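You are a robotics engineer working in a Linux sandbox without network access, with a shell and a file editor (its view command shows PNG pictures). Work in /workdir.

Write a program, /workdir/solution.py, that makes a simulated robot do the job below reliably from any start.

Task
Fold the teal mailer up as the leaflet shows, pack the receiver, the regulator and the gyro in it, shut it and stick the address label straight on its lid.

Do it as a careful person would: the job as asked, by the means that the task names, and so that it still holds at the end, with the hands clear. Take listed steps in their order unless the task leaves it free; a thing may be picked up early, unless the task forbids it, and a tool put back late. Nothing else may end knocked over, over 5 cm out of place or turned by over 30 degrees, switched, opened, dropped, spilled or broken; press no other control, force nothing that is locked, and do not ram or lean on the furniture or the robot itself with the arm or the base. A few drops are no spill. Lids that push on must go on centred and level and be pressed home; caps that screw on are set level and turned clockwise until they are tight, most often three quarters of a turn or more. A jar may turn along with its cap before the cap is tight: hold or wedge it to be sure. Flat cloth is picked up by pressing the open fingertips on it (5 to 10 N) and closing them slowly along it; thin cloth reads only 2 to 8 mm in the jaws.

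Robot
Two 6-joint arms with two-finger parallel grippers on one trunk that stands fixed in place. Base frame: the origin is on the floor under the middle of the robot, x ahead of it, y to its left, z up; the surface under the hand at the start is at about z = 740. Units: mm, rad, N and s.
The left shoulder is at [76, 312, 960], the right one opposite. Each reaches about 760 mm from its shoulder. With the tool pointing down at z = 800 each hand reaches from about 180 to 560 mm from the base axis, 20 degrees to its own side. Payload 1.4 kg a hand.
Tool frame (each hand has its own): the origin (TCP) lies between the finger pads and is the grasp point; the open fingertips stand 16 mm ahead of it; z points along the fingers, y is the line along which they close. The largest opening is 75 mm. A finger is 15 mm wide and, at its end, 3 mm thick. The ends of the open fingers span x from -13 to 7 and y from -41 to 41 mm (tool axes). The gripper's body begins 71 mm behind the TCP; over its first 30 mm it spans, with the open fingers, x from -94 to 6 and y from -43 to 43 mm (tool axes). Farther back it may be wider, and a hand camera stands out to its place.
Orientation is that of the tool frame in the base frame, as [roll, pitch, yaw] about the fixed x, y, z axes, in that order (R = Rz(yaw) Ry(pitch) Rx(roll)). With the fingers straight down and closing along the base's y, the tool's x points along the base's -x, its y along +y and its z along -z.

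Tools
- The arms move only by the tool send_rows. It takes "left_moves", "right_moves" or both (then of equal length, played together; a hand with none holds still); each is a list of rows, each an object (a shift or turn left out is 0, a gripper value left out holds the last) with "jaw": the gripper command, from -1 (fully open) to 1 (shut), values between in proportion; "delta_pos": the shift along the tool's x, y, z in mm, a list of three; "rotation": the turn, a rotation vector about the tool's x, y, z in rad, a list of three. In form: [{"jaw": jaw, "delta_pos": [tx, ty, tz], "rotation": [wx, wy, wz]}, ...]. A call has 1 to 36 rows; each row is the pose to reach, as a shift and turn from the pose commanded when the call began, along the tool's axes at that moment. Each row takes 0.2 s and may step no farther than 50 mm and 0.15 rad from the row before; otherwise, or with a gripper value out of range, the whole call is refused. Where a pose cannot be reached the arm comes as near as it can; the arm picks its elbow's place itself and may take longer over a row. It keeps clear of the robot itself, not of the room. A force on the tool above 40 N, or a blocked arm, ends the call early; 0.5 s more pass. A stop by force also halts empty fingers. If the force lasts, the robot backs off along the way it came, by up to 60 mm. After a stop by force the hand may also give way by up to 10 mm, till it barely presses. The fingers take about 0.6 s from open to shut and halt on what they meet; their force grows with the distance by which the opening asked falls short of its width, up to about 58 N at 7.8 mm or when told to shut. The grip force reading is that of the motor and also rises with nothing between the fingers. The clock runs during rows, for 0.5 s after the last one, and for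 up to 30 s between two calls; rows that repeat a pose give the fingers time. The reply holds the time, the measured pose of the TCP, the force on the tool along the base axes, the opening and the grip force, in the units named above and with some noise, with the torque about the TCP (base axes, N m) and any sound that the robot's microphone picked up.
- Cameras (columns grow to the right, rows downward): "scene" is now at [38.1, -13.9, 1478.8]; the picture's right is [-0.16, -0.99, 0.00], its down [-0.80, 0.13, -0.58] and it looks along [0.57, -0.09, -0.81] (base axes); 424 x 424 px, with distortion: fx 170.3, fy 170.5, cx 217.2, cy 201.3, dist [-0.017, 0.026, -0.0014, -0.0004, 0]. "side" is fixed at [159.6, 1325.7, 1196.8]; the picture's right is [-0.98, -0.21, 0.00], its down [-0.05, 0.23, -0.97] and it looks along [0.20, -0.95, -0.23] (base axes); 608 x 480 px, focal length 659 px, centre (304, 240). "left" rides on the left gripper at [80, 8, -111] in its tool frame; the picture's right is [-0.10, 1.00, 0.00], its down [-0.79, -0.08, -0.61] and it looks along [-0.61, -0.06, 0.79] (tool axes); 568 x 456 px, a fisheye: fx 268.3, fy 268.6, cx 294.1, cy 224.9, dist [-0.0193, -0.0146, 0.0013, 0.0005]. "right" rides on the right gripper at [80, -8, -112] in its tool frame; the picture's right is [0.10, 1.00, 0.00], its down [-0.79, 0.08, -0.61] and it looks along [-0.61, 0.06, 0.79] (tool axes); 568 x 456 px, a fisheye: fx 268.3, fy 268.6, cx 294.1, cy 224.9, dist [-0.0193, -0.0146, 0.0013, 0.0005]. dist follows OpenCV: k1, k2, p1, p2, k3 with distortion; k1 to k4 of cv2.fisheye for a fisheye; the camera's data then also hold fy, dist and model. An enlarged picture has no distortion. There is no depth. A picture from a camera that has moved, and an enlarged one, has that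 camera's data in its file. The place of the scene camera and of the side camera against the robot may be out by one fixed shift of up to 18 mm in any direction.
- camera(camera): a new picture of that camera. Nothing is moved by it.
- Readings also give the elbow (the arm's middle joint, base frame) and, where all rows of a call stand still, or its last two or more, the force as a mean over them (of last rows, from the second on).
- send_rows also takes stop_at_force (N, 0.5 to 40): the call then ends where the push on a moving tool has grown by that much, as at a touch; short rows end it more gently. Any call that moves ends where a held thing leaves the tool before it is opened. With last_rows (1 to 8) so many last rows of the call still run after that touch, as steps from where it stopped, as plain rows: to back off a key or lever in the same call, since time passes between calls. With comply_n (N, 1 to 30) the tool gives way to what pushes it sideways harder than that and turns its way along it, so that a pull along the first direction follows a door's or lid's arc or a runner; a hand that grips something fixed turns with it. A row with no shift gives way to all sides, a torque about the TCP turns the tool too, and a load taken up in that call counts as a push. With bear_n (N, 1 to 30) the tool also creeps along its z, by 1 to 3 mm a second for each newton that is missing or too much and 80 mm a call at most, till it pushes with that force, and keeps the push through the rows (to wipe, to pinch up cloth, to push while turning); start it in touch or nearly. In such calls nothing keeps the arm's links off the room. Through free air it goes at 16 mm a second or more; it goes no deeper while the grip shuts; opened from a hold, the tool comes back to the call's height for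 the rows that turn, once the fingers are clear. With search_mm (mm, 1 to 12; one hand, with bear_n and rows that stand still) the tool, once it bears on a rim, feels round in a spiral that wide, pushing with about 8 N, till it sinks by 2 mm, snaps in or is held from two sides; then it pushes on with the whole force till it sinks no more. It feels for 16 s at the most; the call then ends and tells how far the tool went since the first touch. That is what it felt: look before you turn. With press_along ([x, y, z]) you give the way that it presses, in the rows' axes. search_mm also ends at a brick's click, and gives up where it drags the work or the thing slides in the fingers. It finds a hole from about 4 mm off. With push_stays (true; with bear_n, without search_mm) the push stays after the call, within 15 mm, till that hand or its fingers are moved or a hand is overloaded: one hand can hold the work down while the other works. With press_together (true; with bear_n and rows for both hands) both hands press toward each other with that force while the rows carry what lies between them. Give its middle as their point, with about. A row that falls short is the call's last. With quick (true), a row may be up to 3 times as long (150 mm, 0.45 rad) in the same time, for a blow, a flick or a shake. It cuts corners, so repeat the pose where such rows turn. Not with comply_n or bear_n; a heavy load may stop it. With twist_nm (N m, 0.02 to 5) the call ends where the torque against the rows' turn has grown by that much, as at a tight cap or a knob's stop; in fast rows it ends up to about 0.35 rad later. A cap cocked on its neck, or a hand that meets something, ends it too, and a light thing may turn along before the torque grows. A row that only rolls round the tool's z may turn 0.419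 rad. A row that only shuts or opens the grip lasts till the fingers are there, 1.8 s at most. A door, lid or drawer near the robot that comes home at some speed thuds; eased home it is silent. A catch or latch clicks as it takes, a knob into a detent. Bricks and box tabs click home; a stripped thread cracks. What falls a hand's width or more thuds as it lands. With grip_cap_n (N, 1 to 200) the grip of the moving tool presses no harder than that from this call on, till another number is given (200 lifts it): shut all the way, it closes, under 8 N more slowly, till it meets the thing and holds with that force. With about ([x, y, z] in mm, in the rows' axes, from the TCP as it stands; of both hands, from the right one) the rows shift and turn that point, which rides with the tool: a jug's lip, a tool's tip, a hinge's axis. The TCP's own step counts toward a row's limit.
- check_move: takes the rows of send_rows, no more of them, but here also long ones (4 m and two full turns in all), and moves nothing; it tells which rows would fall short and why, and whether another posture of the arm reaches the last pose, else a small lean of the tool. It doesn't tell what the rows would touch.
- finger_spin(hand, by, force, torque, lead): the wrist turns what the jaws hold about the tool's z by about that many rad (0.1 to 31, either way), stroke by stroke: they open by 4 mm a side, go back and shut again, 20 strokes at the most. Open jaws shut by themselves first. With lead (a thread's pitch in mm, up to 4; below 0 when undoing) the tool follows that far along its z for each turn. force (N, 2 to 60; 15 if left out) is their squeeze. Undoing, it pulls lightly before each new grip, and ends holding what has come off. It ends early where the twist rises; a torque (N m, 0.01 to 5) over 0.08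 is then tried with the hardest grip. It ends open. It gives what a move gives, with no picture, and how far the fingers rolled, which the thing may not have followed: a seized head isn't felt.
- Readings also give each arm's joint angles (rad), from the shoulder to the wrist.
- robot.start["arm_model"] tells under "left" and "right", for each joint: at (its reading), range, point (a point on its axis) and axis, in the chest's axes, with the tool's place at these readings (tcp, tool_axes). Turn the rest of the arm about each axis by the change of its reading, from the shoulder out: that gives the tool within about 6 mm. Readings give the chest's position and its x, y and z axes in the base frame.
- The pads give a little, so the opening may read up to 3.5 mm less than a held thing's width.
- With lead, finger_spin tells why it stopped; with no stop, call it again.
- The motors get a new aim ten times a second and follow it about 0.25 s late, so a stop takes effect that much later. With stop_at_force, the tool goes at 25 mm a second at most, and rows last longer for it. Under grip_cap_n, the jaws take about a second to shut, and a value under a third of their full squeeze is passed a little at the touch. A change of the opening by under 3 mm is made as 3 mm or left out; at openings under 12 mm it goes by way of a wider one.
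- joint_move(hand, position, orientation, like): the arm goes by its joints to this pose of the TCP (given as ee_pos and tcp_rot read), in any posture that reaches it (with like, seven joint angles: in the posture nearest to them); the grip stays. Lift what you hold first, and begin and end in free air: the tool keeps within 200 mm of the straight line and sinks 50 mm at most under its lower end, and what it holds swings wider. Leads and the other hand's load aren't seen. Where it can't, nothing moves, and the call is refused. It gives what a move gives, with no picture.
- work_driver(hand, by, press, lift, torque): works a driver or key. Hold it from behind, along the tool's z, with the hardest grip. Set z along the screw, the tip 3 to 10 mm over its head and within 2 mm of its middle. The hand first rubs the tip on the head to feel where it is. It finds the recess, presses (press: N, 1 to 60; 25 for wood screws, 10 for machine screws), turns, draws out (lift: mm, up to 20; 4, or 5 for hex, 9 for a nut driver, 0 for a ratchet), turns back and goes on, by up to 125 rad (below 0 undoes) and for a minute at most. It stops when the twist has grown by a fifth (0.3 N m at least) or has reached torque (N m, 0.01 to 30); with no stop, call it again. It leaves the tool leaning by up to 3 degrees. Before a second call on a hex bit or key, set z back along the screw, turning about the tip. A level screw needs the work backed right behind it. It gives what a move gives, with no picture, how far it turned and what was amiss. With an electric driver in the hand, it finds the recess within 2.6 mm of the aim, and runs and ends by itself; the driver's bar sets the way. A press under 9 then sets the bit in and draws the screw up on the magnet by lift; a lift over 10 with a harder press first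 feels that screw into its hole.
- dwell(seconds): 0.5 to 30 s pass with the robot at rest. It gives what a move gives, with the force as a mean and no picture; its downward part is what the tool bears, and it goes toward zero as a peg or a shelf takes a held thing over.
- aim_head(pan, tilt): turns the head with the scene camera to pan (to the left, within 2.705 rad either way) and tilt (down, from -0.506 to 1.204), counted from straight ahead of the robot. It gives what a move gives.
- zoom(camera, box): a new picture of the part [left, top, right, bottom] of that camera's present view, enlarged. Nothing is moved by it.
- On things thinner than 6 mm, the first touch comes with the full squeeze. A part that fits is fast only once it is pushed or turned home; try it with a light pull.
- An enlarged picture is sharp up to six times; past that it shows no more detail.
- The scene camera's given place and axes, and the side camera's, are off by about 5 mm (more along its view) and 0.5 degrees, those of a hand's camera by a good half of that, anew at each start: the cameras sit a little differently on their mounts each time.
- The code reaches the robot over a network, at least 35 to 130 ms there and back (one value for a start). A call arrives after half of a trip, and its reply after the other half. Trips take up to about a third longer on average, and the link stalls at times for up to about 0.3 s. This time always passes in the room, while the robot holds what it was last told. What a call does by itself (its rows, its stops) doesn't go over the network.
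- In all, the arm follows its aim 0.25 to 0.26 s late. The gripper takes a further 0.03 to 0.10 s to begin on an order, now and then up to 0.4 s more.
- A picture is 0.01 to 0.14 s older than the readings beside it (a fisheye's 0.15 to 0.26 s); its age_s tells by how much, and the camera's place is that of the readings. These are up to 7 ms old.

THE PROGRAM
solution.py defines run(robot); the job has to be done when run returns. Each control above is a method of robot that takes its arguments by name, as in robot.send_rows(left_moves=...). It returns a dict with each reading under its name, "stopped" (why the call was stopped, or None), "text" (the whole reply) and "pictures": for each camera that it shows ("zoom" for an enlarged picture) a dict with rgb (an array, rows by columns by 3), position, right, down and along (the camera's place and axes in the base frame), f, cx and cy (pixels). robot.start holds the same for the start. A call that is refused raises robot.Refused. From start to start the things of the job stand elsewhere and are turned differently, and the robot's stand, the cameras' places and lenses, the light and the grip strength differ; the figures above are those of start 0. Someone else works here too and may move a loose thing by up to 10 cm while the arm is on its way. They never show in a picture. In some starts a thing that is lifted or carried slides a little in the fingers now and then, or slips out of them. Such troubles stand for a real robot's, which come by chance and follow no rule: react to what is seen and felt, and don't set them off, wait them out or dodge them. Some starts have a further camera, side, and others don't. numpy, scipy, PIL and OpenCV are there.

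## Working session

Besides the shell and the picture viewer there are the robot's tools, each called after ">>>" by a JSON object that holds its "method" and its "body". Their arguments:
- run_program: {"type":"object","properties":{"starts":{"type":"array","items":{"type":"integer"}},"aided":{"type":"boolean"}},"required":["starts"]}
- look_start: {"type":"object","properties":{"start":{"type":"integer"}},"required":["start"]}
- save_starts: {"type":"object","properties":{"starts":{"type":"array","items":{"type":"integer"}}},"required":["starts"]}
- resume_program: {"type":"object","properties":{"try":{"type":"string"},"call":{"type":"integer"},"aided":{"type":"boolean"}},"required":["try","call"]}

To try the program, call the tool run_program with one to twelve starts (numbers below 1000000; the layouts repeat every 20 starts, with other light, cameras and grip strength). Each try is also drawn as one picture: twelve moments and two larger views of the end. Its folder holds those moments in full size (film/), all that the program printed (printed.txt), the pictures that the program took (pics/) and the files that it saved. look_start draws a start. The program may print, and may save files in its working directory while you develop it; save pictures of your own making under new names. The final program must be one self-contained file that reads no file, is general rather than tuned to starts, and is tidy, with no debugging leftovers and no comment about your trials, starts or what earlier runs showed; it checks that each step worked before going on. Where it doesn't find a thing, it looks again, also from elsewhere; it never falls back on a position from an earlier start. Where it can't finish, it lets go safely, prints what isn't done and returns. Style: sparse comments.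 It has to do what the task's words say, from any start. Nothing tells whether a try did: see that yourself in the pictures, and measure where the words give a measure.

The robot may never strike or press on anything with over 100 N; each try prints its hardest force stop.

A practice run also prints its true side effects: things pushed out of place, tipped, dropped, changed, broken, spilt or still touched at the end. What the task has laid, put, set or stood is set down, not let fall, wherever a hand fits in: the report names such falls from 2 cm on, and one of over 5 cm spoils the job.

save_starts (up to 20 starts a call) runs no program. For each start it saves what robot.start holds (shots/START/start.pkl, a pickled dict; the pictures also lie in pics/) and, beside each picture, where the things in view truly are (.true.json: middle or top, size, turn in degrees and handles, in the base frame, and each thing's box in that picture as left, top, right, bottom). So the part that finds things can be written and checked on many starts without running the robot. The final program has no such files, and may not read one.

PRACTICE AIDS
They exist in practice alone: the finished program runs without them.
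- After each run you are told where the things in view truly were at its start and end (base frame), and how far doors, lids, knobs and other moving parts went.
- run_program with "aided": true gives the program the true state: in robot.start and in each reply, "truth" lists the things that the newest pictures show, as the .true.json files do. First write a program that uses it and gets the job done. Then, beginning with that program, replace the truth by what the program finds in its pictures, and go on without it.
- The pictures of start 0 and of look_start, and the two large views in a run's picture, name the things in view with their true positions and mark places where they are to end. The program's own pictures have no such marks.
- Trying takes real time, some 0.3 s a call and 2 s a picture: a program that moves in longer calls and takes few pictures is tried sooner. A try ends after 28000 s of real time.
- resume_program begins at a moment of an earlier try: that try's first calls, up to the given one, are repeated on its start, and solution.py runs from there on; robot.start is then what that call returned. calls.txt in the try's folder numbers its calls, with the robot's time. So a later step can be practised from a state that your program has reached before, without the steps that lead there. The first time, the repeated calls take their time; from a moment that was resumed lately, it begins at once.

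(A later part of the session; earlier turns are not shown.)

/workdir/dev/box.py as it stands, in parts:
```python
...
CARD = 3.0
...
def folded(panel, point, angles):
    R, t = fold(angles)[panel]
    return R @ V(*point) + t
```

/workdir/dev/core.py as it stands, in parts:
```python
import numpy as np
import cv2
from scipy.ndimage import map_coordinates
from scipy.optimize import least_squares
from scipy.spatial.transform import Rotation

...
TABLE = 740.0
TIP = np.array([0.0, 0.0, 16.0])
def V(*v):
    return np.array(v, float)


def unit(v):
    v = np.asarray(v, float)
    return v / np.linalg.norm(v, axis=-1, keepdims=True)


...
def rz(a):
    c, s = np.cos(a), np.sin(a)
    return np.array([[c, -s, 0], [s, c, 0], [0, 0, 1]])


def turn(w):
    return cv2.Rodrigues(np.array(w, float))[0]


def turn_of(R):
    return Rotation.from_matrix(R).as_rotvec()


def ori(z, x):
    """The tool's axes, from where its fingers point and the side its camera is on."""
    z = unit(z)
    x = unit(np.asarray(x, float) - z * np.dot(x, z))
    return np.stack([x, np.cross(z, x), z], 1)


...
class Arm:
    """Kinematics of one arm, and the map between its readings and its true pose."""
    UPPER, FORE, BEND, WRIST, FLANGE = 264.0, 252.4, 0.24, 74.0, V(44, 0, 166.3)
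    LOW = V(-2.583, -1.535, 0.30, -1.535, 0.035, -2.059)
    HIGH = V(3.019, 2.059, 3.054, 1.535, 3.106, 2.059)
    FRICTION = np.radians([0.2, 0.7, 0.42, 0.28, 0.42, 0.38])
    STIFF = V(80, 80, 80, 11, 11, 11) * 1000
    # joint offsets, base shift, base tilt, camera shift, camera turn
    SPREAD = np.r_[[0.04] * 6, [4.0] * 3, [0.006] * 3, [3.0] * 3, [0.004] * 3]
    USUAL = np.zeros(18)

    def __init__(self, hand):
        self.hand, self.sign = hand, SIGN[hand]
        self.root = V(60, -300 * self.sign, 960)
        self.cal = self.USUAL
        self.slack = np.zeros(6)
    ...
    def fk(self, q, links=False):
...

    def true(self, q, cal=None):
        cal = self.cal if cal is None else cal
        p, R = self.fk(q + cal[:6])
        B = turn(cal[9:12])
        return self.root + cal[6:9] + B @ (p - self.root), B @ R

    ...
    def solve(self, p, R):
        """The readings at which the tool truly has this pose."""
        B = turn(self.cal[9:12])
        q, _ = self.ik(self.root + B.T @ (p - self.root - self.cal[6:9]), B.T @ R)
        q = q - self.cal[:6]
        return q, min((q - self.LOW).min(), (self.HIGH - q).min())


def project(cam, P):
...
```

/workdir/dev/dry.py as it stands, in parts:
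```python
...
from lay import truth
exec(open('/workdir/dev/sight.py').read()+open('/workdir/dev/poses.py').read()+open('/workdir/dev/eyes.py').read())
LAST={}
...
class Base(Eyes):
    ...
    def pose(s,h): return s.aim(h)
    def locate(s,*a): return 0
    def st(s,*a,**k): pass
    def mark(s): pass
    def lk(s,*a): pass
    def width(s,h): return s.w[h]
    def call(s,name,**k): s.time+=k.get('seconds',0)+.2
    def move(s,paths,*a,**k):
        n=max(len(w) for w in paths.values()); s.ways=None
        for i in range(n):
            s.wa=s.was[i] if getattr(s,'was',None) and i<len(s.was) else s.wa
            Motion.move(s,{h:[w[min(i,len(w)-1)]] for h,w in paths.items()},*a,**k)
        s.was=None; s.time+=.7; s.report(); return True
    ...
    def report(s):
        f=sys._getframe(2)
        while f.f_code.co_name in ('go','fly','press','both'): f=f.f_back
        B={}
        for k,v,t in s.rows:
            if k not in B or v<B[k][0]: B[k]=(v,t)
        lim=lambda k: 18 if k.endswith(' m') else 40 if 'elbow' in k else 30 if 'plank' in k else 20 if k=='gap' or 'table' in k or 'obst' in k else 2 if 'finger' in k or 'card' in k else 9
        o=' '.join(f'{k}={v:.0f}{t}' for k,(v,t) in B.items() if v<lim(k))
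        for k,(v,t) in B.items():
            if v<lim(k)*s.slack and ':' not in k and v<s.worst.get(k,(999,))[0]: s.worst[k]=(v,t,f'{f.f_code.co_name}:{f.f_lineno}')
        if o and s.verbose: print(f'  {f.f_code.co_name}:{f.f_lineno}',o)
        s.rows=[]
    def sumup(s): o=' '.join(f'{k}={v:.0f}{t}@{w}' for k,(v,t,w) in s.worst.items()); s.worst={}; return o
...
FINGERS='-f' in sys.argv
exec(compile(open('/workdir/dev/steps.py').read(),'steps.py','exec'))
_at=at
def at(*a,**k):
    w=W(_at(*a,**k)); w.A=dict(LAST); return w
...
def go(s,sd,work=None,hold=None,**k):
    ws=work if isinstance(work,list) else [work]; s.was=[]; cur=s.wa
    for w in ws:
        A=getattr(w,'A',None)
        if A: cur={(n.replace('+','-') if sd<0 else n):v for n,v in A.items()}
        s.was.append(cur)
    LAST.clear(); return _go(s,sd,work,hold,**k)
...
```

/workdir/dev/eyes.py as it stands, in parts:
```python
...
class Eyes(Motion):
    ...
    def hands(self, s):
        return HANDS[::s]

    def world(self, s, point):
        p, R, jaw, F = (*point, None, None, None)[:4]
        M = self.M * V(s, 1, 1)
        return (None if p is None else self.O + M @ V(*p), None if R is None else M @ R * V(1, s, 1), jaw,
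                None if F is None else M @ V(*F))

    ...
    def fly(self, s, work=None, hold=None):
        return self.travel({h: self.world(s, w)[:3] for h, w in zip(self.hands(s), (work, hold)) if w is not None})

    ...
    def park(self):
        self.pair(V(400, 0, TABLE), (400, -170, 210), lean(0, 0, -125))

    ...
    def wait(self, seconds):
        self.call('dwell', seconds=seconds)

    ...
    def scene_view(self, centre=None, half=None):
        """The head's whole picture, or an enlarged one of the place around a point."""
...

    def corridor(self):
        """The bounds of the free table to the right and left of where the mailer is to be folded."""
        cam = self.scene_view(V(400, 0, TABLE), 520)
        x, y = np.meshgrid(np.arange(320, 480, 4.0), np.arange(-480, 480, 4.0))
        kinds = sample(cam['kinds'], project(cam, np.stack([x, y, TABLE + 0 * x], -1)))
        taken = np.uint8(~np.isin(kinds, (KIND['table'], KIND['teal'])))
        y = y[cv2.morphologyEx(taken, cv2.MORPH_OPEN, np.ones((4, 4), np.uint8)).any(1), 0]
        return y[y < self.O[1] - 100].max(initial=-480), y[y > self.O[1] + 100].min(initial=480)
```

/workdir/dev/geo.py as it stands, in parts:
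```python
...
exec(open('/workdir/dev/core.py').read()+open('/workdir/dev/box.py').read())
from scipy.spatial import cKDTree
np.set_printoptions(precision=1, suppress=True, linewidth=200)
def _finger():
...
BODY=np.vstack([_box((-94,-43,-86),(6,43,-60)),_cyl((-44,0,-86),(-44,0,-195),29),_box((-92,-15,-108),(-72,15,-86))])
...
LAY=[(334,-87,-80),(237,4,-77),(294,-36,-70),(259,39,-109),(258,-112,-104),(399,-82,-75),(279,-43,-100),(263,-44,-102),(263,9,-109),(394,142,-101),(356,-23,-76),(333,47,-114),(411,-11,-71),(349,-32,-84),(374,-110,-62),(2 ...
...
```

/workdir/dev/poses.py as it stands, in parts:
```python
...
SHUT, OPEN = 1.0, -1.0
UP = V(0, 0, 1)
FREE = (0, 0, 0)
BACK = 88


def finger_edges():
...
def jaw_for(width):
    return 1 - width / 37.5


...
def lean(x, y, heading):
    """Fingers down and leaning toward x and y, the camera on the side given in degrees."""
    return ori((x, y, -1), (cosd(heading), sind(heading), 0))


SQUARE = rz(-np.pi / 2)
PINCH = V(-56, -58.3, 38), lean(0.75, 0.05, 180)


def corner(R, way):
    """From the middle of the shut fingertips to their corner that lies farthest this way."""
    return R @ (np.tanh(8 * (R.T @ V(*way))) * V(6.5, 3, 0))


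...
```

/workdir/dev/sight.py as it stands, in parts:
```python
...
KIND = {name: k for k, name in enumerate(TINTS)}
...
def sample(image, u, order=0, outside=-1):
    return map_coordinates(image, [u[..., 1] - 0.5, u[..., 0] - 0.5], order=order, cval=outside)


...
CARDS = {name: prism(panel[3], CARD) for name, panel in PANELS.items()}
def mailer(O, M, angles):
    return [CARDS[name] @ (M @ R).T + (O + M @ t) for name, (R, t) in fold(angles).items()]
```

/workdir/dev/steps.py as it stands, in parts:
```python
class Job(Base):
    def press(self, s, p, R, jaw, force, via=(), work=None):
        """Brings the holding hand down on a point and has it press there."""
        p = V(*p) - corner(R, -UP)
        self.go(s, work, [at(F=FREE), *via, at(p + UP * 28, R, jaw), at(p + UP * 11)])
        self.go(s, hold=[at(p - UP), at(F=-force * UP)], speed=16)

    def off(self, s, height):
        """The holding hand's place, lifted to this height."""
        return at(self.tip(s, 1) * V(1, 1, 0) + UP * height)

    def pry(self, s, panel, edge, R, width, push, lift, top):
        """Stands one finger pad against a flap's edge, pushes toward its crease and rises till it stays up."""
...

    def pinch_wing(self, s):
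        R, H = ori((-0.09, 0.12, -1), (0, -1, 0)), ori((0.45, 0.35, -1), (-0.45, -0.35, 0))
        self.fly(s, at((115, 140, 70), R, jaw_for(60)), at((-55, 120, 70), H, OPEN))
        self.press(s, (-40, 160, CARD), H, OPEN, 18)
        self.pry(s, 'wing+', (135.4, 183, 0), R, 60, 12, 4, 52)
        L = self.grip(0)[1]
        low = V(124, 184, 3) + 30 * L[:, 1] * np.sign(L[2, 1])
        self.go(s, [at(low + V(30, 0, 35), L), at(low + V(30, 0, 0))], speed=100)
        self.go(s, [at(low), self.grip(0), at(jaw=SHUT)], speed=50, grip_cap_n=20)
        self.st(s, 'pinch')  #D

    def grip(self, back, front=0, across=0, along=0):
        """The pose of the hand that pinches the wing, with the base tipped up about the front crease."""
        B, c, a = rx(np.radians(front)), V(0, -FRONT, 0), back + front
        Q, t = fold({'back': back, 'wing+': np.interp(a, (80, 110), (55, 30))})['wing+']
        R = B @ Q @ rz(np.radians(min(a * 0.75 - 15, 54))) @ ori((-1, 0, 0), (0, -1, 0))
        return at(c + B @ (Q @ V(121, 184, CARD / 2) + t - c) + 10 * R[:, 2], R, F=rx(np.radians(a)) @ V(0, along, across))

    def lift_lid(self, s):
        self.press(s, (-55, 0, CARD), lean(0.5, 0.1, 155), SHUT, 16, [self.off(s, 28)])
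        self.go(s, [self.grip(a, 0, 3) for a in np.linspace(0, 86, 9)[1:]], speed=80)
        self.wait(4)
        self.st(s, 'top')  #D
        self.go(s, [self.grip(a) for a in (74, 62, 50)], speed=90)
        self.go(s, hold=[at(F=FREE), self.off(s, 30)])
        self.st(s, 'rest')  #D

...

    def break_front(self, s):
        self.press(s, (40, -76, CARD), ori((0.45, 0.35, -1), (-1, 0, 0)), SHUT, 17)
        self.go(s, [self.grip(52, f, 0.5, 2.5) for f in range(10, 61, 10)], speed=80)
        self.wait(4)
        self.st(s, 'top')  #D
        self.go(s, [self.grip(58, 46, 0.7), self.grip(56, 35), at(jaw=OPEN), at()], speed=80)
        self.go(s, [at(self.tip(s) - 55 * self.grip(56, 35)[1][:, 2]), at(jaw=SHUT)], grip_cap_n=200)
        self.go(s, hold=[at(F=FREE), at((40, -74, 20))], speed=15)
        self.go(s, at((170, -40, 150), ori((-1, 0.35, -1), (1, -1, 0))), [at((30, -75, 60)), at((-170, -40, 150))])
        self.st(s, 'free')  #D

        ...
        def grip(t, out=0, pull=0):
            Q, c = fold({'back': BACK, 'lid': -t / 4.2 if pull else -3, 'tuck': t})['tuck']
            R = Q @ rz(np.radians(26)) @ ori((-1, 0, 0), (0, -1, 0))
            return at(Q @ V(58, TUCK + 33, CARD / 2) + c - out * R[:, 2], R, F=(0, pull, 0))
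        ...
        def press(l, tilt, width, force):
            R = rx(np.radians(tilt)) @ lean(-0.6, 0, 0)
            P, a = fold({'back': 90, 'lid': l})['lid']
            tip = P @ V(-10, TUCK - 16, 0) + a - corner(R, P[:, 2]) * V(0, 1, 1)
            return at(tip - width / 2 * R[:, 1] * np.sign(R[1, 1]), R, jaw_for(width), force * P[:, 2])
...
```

```bash
cd /workdir/dev; python3 - <<'E'
s=open('core.py').read()
s=s.replace('''    def true(self, q, cal=None):''','''    def ease(self, tip, R):
        """How comfortable a pose is: the least of the joints' margins (degrees) and the room to the trunk (mm)."""
        q, _ = self.solve(tip - R @ TIP, R)
        p, R, _, _, wrist, hub, motor = self.fk(q, True)
        balls = np.vstack([p + self.BODY @ R.T, wrist, hub, hub - 75 * motor])
        room = np.linalg.norm(np.maximum(np.abs(balls - (0, 0, 830)) - (160, 450, 30), 0), axis=1) - self.RADII
        return min(room.min() + 8, np.degrees(np.minimum((q - self.LOW) * (1, 1, 0.6, 1, 1, 1), self.HIGH - q).min()))

    def true(self, q, cal=None):''')
s=s.replace('''    # joint offsets,''','''    BODY = V((-84, -33, -73), (-84, 33, -73), (-4, -33, -73), (-4, 33, -73), (-44, 0, -125), (87, 0, -120))
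    RADII = V(17, 17, 17, 17, 30, 22, 45, 40, 36)
    # joint offsets,''')
open('core.py','w').write(s)

s=open('eyes.py').read()
a=s.index("    def corridor(self):")
s=s[:a]+'''    def survey(self):
        """Notes which parts of the table other things take up."""
        cam = self.scene_view(V(400, 0, TABLE), 540)
        self.edge = min(P[..., 0].min() for P in mailer(self.O, self.M, {}))
        grid = np.stack(np.meshgrid(np.arange(self.edge + 10, 800, 5), np.arange(-520, 520, 5), TABLE), -1)[:, :, 0]
        taken = ~np.isin(sample(cam['kinds'], project(cam, grid)), (KIND['table'], KIND['teal']))
        self.taken = grid[cv2.morphologyEx(np.uint8(taken), cv2.MORPH_OPEN, np.ones((3, 3), np.uint8)) > 0]

    def corridor(self):
        """The bounds of the free table to the right and left of where the mailer is folded."""
        y = self.taken[np.abs(self.taken[:, 0] - 400) < 80, 1]
        return y[y < self.O[1] - 80].max(initial=-480), y[y > self.O[1] + 80].min(initial=480)

    def ease(self, s, work=(), hold=()):
        return [self.arm[h].ease(*self.world(s, w)[:2]) for h, way in zip(self.hands(s), (work, hold)) for w in way]

'''
open('eyes.py','w').write(s)

s=open('poses.py').read()
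s=s.replace("PINCH = V(","PRY, PIN, HOLD, DRAG = lean(-0.09, 0.2, -90), lean(0.45, 0.35, -142), lean(0.35, 0, 188), lean(-0.6, 0.25, -15)\nPINCH = V(")
s=s.replace('''def corner(R, way):''','''def mirrored(point):
    p, R, jaw, F = point
    flip = V(-1, 1, 1)
    return (None if p is None else flip * p, None if R is None else flip[:, None] * R * V(1, -1, 1), jaw, None if F is None else flip * F)


def corner(R, way):''')
open('poses.py','w').write(s)

s=open('steps.py').read()
a=s.index("    def pinch_wing(self, s):"); b=s.index("        L = self.grip(0)[1]")
s=s[:a]+'''    def choose_start(self):
        """The side to begin on, and the place nearest to the blank's own where both hands work on it with ease."""
        O, M, taken, best = self.O, self.M, cKDTree(np.vstack([self.taken, UP])), (np.inf,)
        outline = np.vstack([P[0, ::5] for P in CARDS.values()])
        work, hold = [at((145, 183, 40), PRY), self.grip(70)], [at((-40, 160, 30), PIN), at((-70, 0, 0), HOLD)]
        moves = product(range(-120, 31, 30), range(-90, 91, 30), range(-36, 37, 12), (1, -1))
        for toll, dx, dy, spin, s in sorted((np.hypot(x, y) / 20 + abs(a) / 6 + 4 * any((x, y, a)), x, y, a, s) for x, y, a, s in moves):
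            if toll > best[0]:
                break
            self.O, self.M = O + V(dx, dy, 0), rz(np.radians(spin)) @ M
            room = taken.query(self.O + outline @ self.M.T)[0].min() if toll else 99
            beside = taken.query(self.O + self.M @ V(175 * s, 183, 0))[0]
            lack = V(12 - room, 40 - beside, self.edge + 60 - self.O[0], *(22 - V(*self.ease(s, work, hold))))
            best = min(best, (toll + (np.maximum(lack, 0) ** 2).sum() / 20, s, self.O.tolist(), spin))
        self.O, self.M = O, M
        print('start', best)  #D
        return best[1], V(*best[2]), rz(np.radians(best[3])) @ M

    def glide(self, s, O, M, work, hold, **extra):
        """Takes the mailer's frame to a new place, with both hands riding along."""
        O0, M0, spin, ways = self.O, self.M, turn_of(self.M.T @ M), {h: [] for h in self.hands(s)}
        for t in np.linspace(0, 1, 5)[1:]:
            self.O, self.M = O0 + (O - O0) * t, M0 @ turn(spin * t)
            for way, pose in zip(ways.values(), (work, hold)):
                way.append(self.world(s, pose))
        self.move(ways, **extra)

    def drag(self, O, M):
        """Both hands press on the flat blank and slide it."""
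        def both(*way, **extra):
            self.go(1, list(way), [mirrored(w) for w in way], **extra)
        p = V(85, 10, CARD) - corner(DRAG, -UP)
        hover = at(p + UP * 60, DRAG, SHUT)
        self.fly(1, hover, mirrored(hover))
        both(at(p + UP * 11))
        both(at(p - UP), at(F=-4 * UP), speed=16)
        pulls = [at(p - UP, DRAG, F=1.8 * self.M.T @ unit(O + M @ (p * V(s, 1, 0)) - self.O - self.M @ (p * V(s, 1, 0))) - 4 * UP) for s in (1, -1)]
        self.glide(1, O, M, pulls[0], at(*mirrored(pulls[0])[:3], pulls[1][3]), speed=50)
        self.st(1, 'dragged', True)  #D
        both(at(F=-2 * UP), at(F=FREE), hover, speed=100)

    def pinch_wing(self, s):
        self.fly(s, at((115, 140, 70), PRY, jaw_for(60)), at((-55, 120, 70), PIN, OPEN))
        self.press(s, (-40, 160, CARD), PIN, OPEN, 18)
        self.pry(s, 'wing+', (135.4, 183, 0), PRY, 60, 12, 4, 52)
'''+s[b:]
a=s.index("    def lift_lid(self, s):"); b=s.index("    def break_front(self, s):")
s=s[:a]+'''    def lift_lid(self, s, spot, R, start, top, rest):
        self.press(s, spot, R, SHUT, 16, [self.off(s, 28)])
        self.go(s, [self.grip(a, 0, 3) for a in np.linspace(start, top, 7)[1:]], speed=80)
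        self.wait(3)
        self.st(s, 'top')  #D
        self.go(s, [self.grip(a) for a in np.linspace(top, rest, 4)[1:]], speed=90)
        self.go(s, hold=[at(F=FREE), self.off(s, 30)])
        self.st(s, 'rest')  #D

    def first_folds(self, s, O):
        """Breaks the long creases, and on the way carries the blank by its wing to where it is folded."""
        self.pinch_wing(s)
        self.lift_lid(s, (-70, 0, CARD), HOLD, 0, 70, 40)
        self.glide(s, O, SQUARE, self.grip(40), at((-110, 0, 50), HOLD), speed=70)
        self.st(s, 'carried')  #D
        self.angles = {'back': 40, 'wing' + TAG[s]: 55}
        self.locate('back')
        self.st(s, 'located')  #D
        self.lift_lid(s, (-55, 0, CARD), lean(0.5, 0.4, 180), 40, 88, 50)
        self.break_front(s)

'''+s[b:]
open('steps.py','w').write(s)
s=open('poses.py').read(); s=s.replace("BACK = 88\n","BACK = 88\nTAG = {1: '+', -1: '-'}\n"); open('poses.py','w').write(s)
s=open('core.py').read(); s=s.replace("import numpy as np\n","from itertools import product\n\nimport numpy as np\n").replace("from scipy.spatial.transform","from scipy.spatial import cKDTree\nfrom scipy.spatial.transform"); open('core.py','w').write(s)

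s=open('dry.py').read()
s=s.replace("if v<lim(k)*s.slack and ':' not in k and","if v<lim(k)*s.slack and 'finger' not in k and")
s=s.replace("    def locate(s,*a): return 0\n","""    def locate(s,*a): return 0
    def survey(s):
        s.edge=min(P[...,0].min() for P in mailer(s.O,s.M,{})); g=np.stack(np.meshgrid(np.arange(s.edge+10,800,5),np.arange(-520,520,5),740.),-1).reshape(-1,3); ok=g[:,0]>s.B['leaflet'][0][0]-86
        for k,B in s.B.items():
            if k!='leaflet': ok|=(np.abs((g-B[0])@B[1])[:,:2]<B[2][:2]).all(1)
        s.taken=g[ok]
""")
open('dry.py','w').write(s)
E
cat > d3.py <<'E'
from dry import *
import time
for n in map(int,sys.argv[1].split(',')):
    b=Job(n); b.verbose=False; b.slack=.8; b.park(); b.survey(); r,l=b.corridor(); y=np.clip(0,r+232,l-270); x=np.clip(b.O[0]+125,370,400); b.worst={}; t=time.time()
    print(n,LAY[n],r,l,y,end=' '); s,O,M=b.choose_start(); t=time.time()-t
    if np.abs(O-b.O).max()+np.abs(M-b.M).max()>0: b.drag(O,M)
    b.first_folds(s,V(x,y,740)); print('    %.1fs'%t,b.sumup())
E
(python3 d3.py 0,1,2,3,4,5,6,7,8,9 > /tmp/a.txt &  python3 d3.py 10,11,12,13,14,15,16,17,18,19 > /tmp/b.txt; wait); cat /tmp/a.txt /tmp/b.txt | sed 's/np.float64//g'
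```

```text
0 (334, -87, -80) -375.0 235.0 -35.0 start ((0.0), -1, [334.0, -87.0, 740.0], 0)
    0.0s r wrist:lid=3@break_front:113
1 (237, 4, -77) -285.0 300.0 0.0 start ((0.0), -1, [237.0, 4.0, 740.0], 0)
    0.0s 
2 (294, -36, -70) -300.0 260.0 -10.0 start ((0.0), -1, [294.0, -36.0, 740.0], 0)
    0.0s r wrist:lid=5@break_front:113
3 (259, 39, -109) -270.0 285.0 0.0 start ((0.0), 1, [259.0, 39.0, 740.0], 0)
    0.0s 
4 (258, -112, -104) -410.0 140.0 -130.0 start ((0.0), 1, [258.0, -112.0, 740.0], 0)
    0.0s 
5 (399, -82, -75) -395.0 230.0 -40.0 start ((0.0), -1, [399.0, -82.0, 740.0], 0)
    0.0s l elbow=-3@pry:26 l m=-3j3@pry:26 r wrist:lid=3@break_front:113
6 (279, -43, -100) -300.0 235.0 -35.0 start ((0.0), -1, [279.0, -43.0, 740.0], 0)
    0.0s r wrist:lid=3@break_front:113
7 (263, -44, -102) -305.0 205.0 -65.0 start ((0.0), -1, [263.0, -44.0, 740.0], 0)
    0.0s r plank=11@lift_lid:91 r wrist:lid=2@break_front:113
8 (263, 9, -109) -355.0 210.0 -60.0 start ((0.0), 1, [263.0, 9.0, 740.0], 0)
    0.0s 
9 (394, 142, -101) -240.0 480.0 0.0 start ((6.0), 1, [394.0, 142.0, 740.0], -12)
    0.0s r body:wing+=-0@glide:57 r body:tuck=3@pinch_wing:74 r body:lid=1@pinch_wing:74 l body:tuck=-1@pinch_wing:75 l body:wing-=-0@pinch_wing:74 l body:lid=0@pinch_wing:75 l cam:tuck=6@pinch_wing:75 l cam:wing-=-1@pinch_wing:75 l cam:lid=4@pinch_wing:75 l wrist:tuck=-1@pry:26 r elbow=4@pry:26 r cam:wing+=-1@pry:17 r m=4j3@pry:26 l wrist:wing-=6@lift_lid:92 l wrist:lid=6@break_front:113
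10 (356, -23, -76) -400.0 300.0 0.0 start ((4.298312831560136), -1, [356.0, -23.0, 740.0], 0)
    0.0s l obst tray=14@pinch_wing:79 r wrist:lid=6@break_front:113
11 (333, 47, -114) -265.0 355.0 0.0 start ((0.0), 1, [333.0, 47.0, 740.0], 0)
    0.0s l wrist:lid=6@break_front:113
12 (411, -11, -71) -285.0 480.0 0.0 start ((5.560072915725785), -1, [381.0, -11.0, 740.0], 0)
    0.0s r body:wing+=-1@glide:57 r body:lid=0@pinch_wing:75 r body:tuck=-1@pinch_wing:74 l body:lid=1@pinch_wing:74 l body:wing-=4@pinch_wing:74 l body:tuck=3@pinch_wing:74 r elbow=32@pinch_wing:75 r cam:lid=4@pinch_wing:75 r cam:wing+=5@pinch_wing:75 r cam:tuck=6@pinch_wing:75 r wrist:tuck=-1@pinch_wing:75 l cam:wing-=-1@pry:17 r wrist:lid=6@break_front:113
13 (349, -32, -84) -300.0 310.0 0.0 start ((0.0), -1, [349.0, -32.0, 740.0], 0)
    0.0s r wrist:lid=6@break_front:113
14 (374, -110, -62) -365.0 200.0 -70.0 start ((0.0), -1, [374.0, -110.0, 740.0], 0)
    0.0s r wrist:lid=1@break_front:113 r wrist:wing+=6@lift_lid:92 r wrist:tuck=7@lift_lid:92
15 (257, -3, -98) -285.0 345.0 0.0 start ((0.0), -1, [257.0, -3.0, 740.0], 0)
    0.0s r plank=19@lift_lid:91
16 (277, -100, -113) -395.0 180.0 -90.0 start ((0.0), 1, [277.0, -100.0, 740.0], 0)
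    0.0s 
17 (348, -40, -73) -395.0 155.0 -115.0 start ((6.0), 1, [348.0, -40.0, 740.0], -12)
    0.0s r body:wing+=-0@glide:57 r body:lid=1@pinch_wing:74 r body:tuck=3@pinch_wing:74 l body:lid=0@pinch_wing:75 l body:wing-=-0@pinch_wing:74 l body:tuck=-1@pinch_wing:74 l cam:lid=4@pinch_wing:75 l cam:wing-=-1@pinch_wing:75 l cam:tuck=6@pinch_wing:75 l wrist:tuck=-1@pinch_wing:75 r cam:wing+=-1@pry:17
18 (311, -14, -72) -280.0 245.0 -25.0 start ((0.0), -1, [311.0, -14.0, 740.0], 0)
    0.0s r wrist:lid=4@break_front:113
19 (281, 49, -76) -265.0 255.0 -15.0 start ((0.0), 1, [281.0, 49.0, 740.0], 0)
    0.0s r elbow=31@pry:26 l plank=22@lift_lid:91 l wrist:lid=7@break_front:113
```

```bash
cd /workdir/dev; python3 - <<'E'
s=open('steps.py').read()
s=s.replace("[at((145, 183, 40), PRY), self.grip(70)]","[at((110, 183, 48), PRY), self.grip(70)]")
s=s.replace("ori((0.45, 0.35, -1), (-1, 0, 0)), SHUT, 17)","lean(0.45, 0.5, 180), SHUT, 17)")
s=s.replace("lean(0.5, 0.4, 180), 40, 88, 50","lean(0.5, 0.5, 180), 40, 88, 50")
open('steps.py','w').write(s)
E
sed -i 's/t=time.time()-t$/t=time.time()-t; LAST.clear()/' d3.py
(python3 d3.py 0,1,2,3,4,5,6,7,8,9 > /tmp/a.txt &  python3 d3.py 10,11,12,13,14,15,16,17,18,19 > /tmp/b.txt; wait); cat /tmp/a.txt /tmp/b.txt | sed 's/np.float64//g' | paste - - | cut -c1-250
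```

```text
0 (334, -87, -80) -375.0 235.0 -35.0 start ((0.0), -1, [334.0, -87.0, 740.0], 0)	    0.0s 
1 (237, 4, -77) -285.0 300.0 0.0 start ((0.0), -1, [237.0, 4.0, 740.0], 0)	    0.0s r plank=5@break_front:112
2 (294, -36, -70) -300.0 260.0 -10.0 start ((0.0), -1, [294.0, -36.0, 740.0], 0)	    0.0s 
3 (259, 39, -109) -270.0 285.0 0.0 start ((0.0), 1, [259.0, 39.0, 740.0], 0)	    0.0s l plank=13@break_front:112
4 (258, -112, -104) -410.0 140.0 -130.0 start ((0.0), 1, [258.0, -112.0, 740.0], 0)	    0.0s l plank=13@break_front:112
5 (399, -82, -75) -395.0 230.0 -40.0 start ((4.931666495200199), -1, [399.0, -82.0, 740.0], 0)	    0.0s l elbow=-3@pry:26 l m=-3j3@pry:26 r wrist:lid=6@lift_lid:92
6 (279, -43, -100) -300.0 235.0 -35.0 start ((0.0), -1, [279.0, -43.0, 740.0], 0)	    0.0s 
7 (263, -44, -102) -305.0 205.0 -65.0 start ((0.0), -1, [263.0, -44.0, 740.0], 0)	    0.0s r plank=11@lift_lid:91
8 (263, 9, -109) -355.0 210.0 -60.0 start ((0.0), 1, [263.0, 9.0, 740.0], 0)	    0.0s l plank=17@break_front:112
9 (394, 142, -101) -240.0 480.0 0.0 start ((7.0), -1, [334.0, 142.0, 740.0], 0)	    0.0s 
10 (356, -23, -76) -400.0 300.0 0.0 start ((4.298312831560136), -1, [356.0, -23.0, 740.0], 0)	    0.0s l obst tray=14@pinch_wing:79
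11 (333, 47, -114) -265.0 355.0 0.0 start ((0.0), 1, [333.0, 47.0, 740.0], 0)	    0.0s l wrist:lid=7@lift_lid:92
12 (411, -11, -71) -285.0 480.0 0.0 start ((5.560072915725785), -1, [381.0, -11.0, 740.0], 0)	    0.0s r elbow=32@pinch_wing:75
13 (349, -32, -84) -300.0 310.0 0.0 start ((0.0), -1, [349.0, -32.0, 740.0], 0)	    0.0s 
14 (374, -110, -62) -365.0 200.0 -70.0 start ((0.0), -1, [374.0, -110.0, 740.0], 0)	    0.0s r wrist:lid=6@lift_lid:92 r wrist:tuck=7@lift_lid:92 r wrist:wing+=6@lift_lid:92
15 (257, -3, -98) -285.0 345.0 0.0 start ((0.0), -1, [257.0, -3.0, 740.0], 0)	    0.0s r plank=12@break_front:112
16 (277, -100, -113) -395.0 180.0 -90.0 start ((0.0), 1, [277.0, -100.0, 740.0], 0)	    0.0s 
17 (348, -40, -73) -395.0 155.0 -115.0 start ((6.0), 1, [348.0, -40.0, 740.0], -12)	    0.0s 
18 (311, -14, -72) -280.0 245.0 -25.0 start ((0.0), -1, [311.0, -14.0, 740.0], 0)	    0.0s 
19 (281, 49, -76) -265.0 255.0 -15.0 start ((0.014008954854757486), 1, [281.0, 49.0, 740.0], 0)	    0.0s r elbow=31@pry:26 l plank=22@lift_lid:91
```

```bash
cd /workdir/dev; python3 - <<'E'
s=open('core.py').read()
s=s.replace("""        return min(room.min() + 8, np.degrees(np.minimum((q - self.LOW) * (1, 1, 0.6, 1, 1, 1), self.HIGH - q).min()))""",
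"""        return min(room.min() + 8, np.degrees(margin), 0.7 * (self.UPPER + self.FORE - np.linalg.norm(wrist - shoulder)))""")
s=s.replace("""        q, _ = self.solve(tip - R @ TIP, R)
        p, R, _, _, wrist, hub, motor""","""        q, margin = self.solve(tip - R @ TIP, R)
        p, R, shoulder, _, wrist, hub, motor""")
s=s.replace("the least of the joints' margins (degrees) and the room to the trunk (mm)","the least of the joints' margins (degrees), the spare reach and the room to the trunk (mm)")
open('core.py','w').write(s)
s=open('steps.py').read()
s=s.replace("lean(0.45, 0.5, 180), SHUT, 17)","lean(0.45, 0.46, 180), SHUT, 17)").replace("** 2).sum() / 20","** 2).sum() / 10")
open('steps.py','w').write(s)
E
sed -i 's/b.O\[0\]+125,370,400/b.O[0]+135,385,400/' d3.py
(python3 d3.py 0,1,2,3,4,5,6,7,8,9 > /tmp/a.txt &  python3 d3.py 10,11,12,13,14,15,16,17,18,19 > /tmp/b.txt; wait); cat /tmp/a.txt /tmp/b.txt | sed 's/np.float64//g' | paste - - | cut -c1-250
```

```text
0 (334, -87, -80) -375.0 235.0 -35.0 start ((0.0), -1, [334.0, -87.0, 740.0], 0)	    0.0s 
1 (237, 4, -77) -285.0 300.0 0.0 start ((0.0), -1, [237.0, 4.0, 740.0], 0)	    0.0s r plank=20@break_front:112
2 (294, -36, -70) -300.0 260.0 -10.0 start ((0.0), -1, [294.0, -36.0, 740.0], 0)	    0.0s 
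3 (259, 39, -109) -270.0 285.0 0.0 start ((0.0), 1, [259.0, 39.0, 740.0], 0)	    0.0s 
4 (258, -112, -104) -410.0 140.0 -130.0 start ((0.0), 1, [258.0, -112.0, 740.0], 0)	    0.0s 
5 (399, -82, -75) -395.0 230.0 -40.0 start ((5.5), -1, [369.0, -82.0, 740.0], 0)	    0.0s l elbow=31@pry:26 r wrist:tuck=6@lift_lid:92
6 (279, -43, -100) -300.0 235.0 -35.0 start ((0.0), -1, [279.0, -43.0, 740.0], 0)	    0.0s 
7 (263, -44, -102) -305.0 205.0 -65.0 start ((0.0), -1, [263.0, -44.0, 740.0], 0)	    0.0s r plank=11@lift_lid:91
8 (263, 9, -109) -355.0 210.0 -60.0 start ((0.0), 1, [263.0, 9.0, 740.0], 0)	    0.0s 
9 (394, 142, -101) -240.0 480.0 0.0 start ((7.0), -1, [334.0, 142.0, 740.0], 0)	    0.0s 
10 (356, -23, -76) -400.0 300.0 0.0 start ((5.5), -1, [326.0, -23.0, 740.0], 0)	    0.0s 
11 (333, 47, -114) -265.0 355.0 0.0 start ((0.0), 1, [333.0, 47.0, 740.0], 0)	    0.0s l wrist:lid=7@lift_lid:92
12 (411, -11, -71) -285.0 480.0 0.0 start ((5.9122403049856365), -1, [381.0, -11.0, 740.0], 0)	    0.0s r elbow=32@pinch_wing:75
13 (349, -32, -84) -300.0 310.0 0.0 start ((0.0), -1, [349.0, -32.0, 740.0], 0)	    0.0s 
14 (374, -110, -62) -365.0 200.0 -70.0 start ((0.0), -1, [374.0, -110.0, 740.0], 0)	    0.0s r wrist:lid=6@lift_lid:92 r wrist:tuck=7@lift_lid:92 r wrist:wing+=6@lift_lid:92
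15 (257, -3, -98) -285.0 345.0 0.0 start ((0.0), -1, [257.0, -3.0, 740.0], 0)	    0.0s r plank=19@lift_lid:91
16 (277, -100, -113) -395.0 180.0 -90.0 start ((0.0), 1, [277.0, -100.0, 740.0], 0)	    0.0s 
17 (348, -40, -73) -395.0 155.0 -115.0 start ((6.0), 1, [348.0, -40.0, 740.0], -12)	    0.0s 
18 (311, -14, -72) -280.0 245.0 -25.0 start ((0.0), -1, [311.0, -14.0, 740.0], 0)	    0.0s 
19 (281, 49, -76) -265.0 255.0 -15.0 start ((0.10864331358131248), 1, [281.0, 49.0, 740.0], 0)	    0.0s r elbow=31@pry:26 l plank=22@lift_lid:91
```

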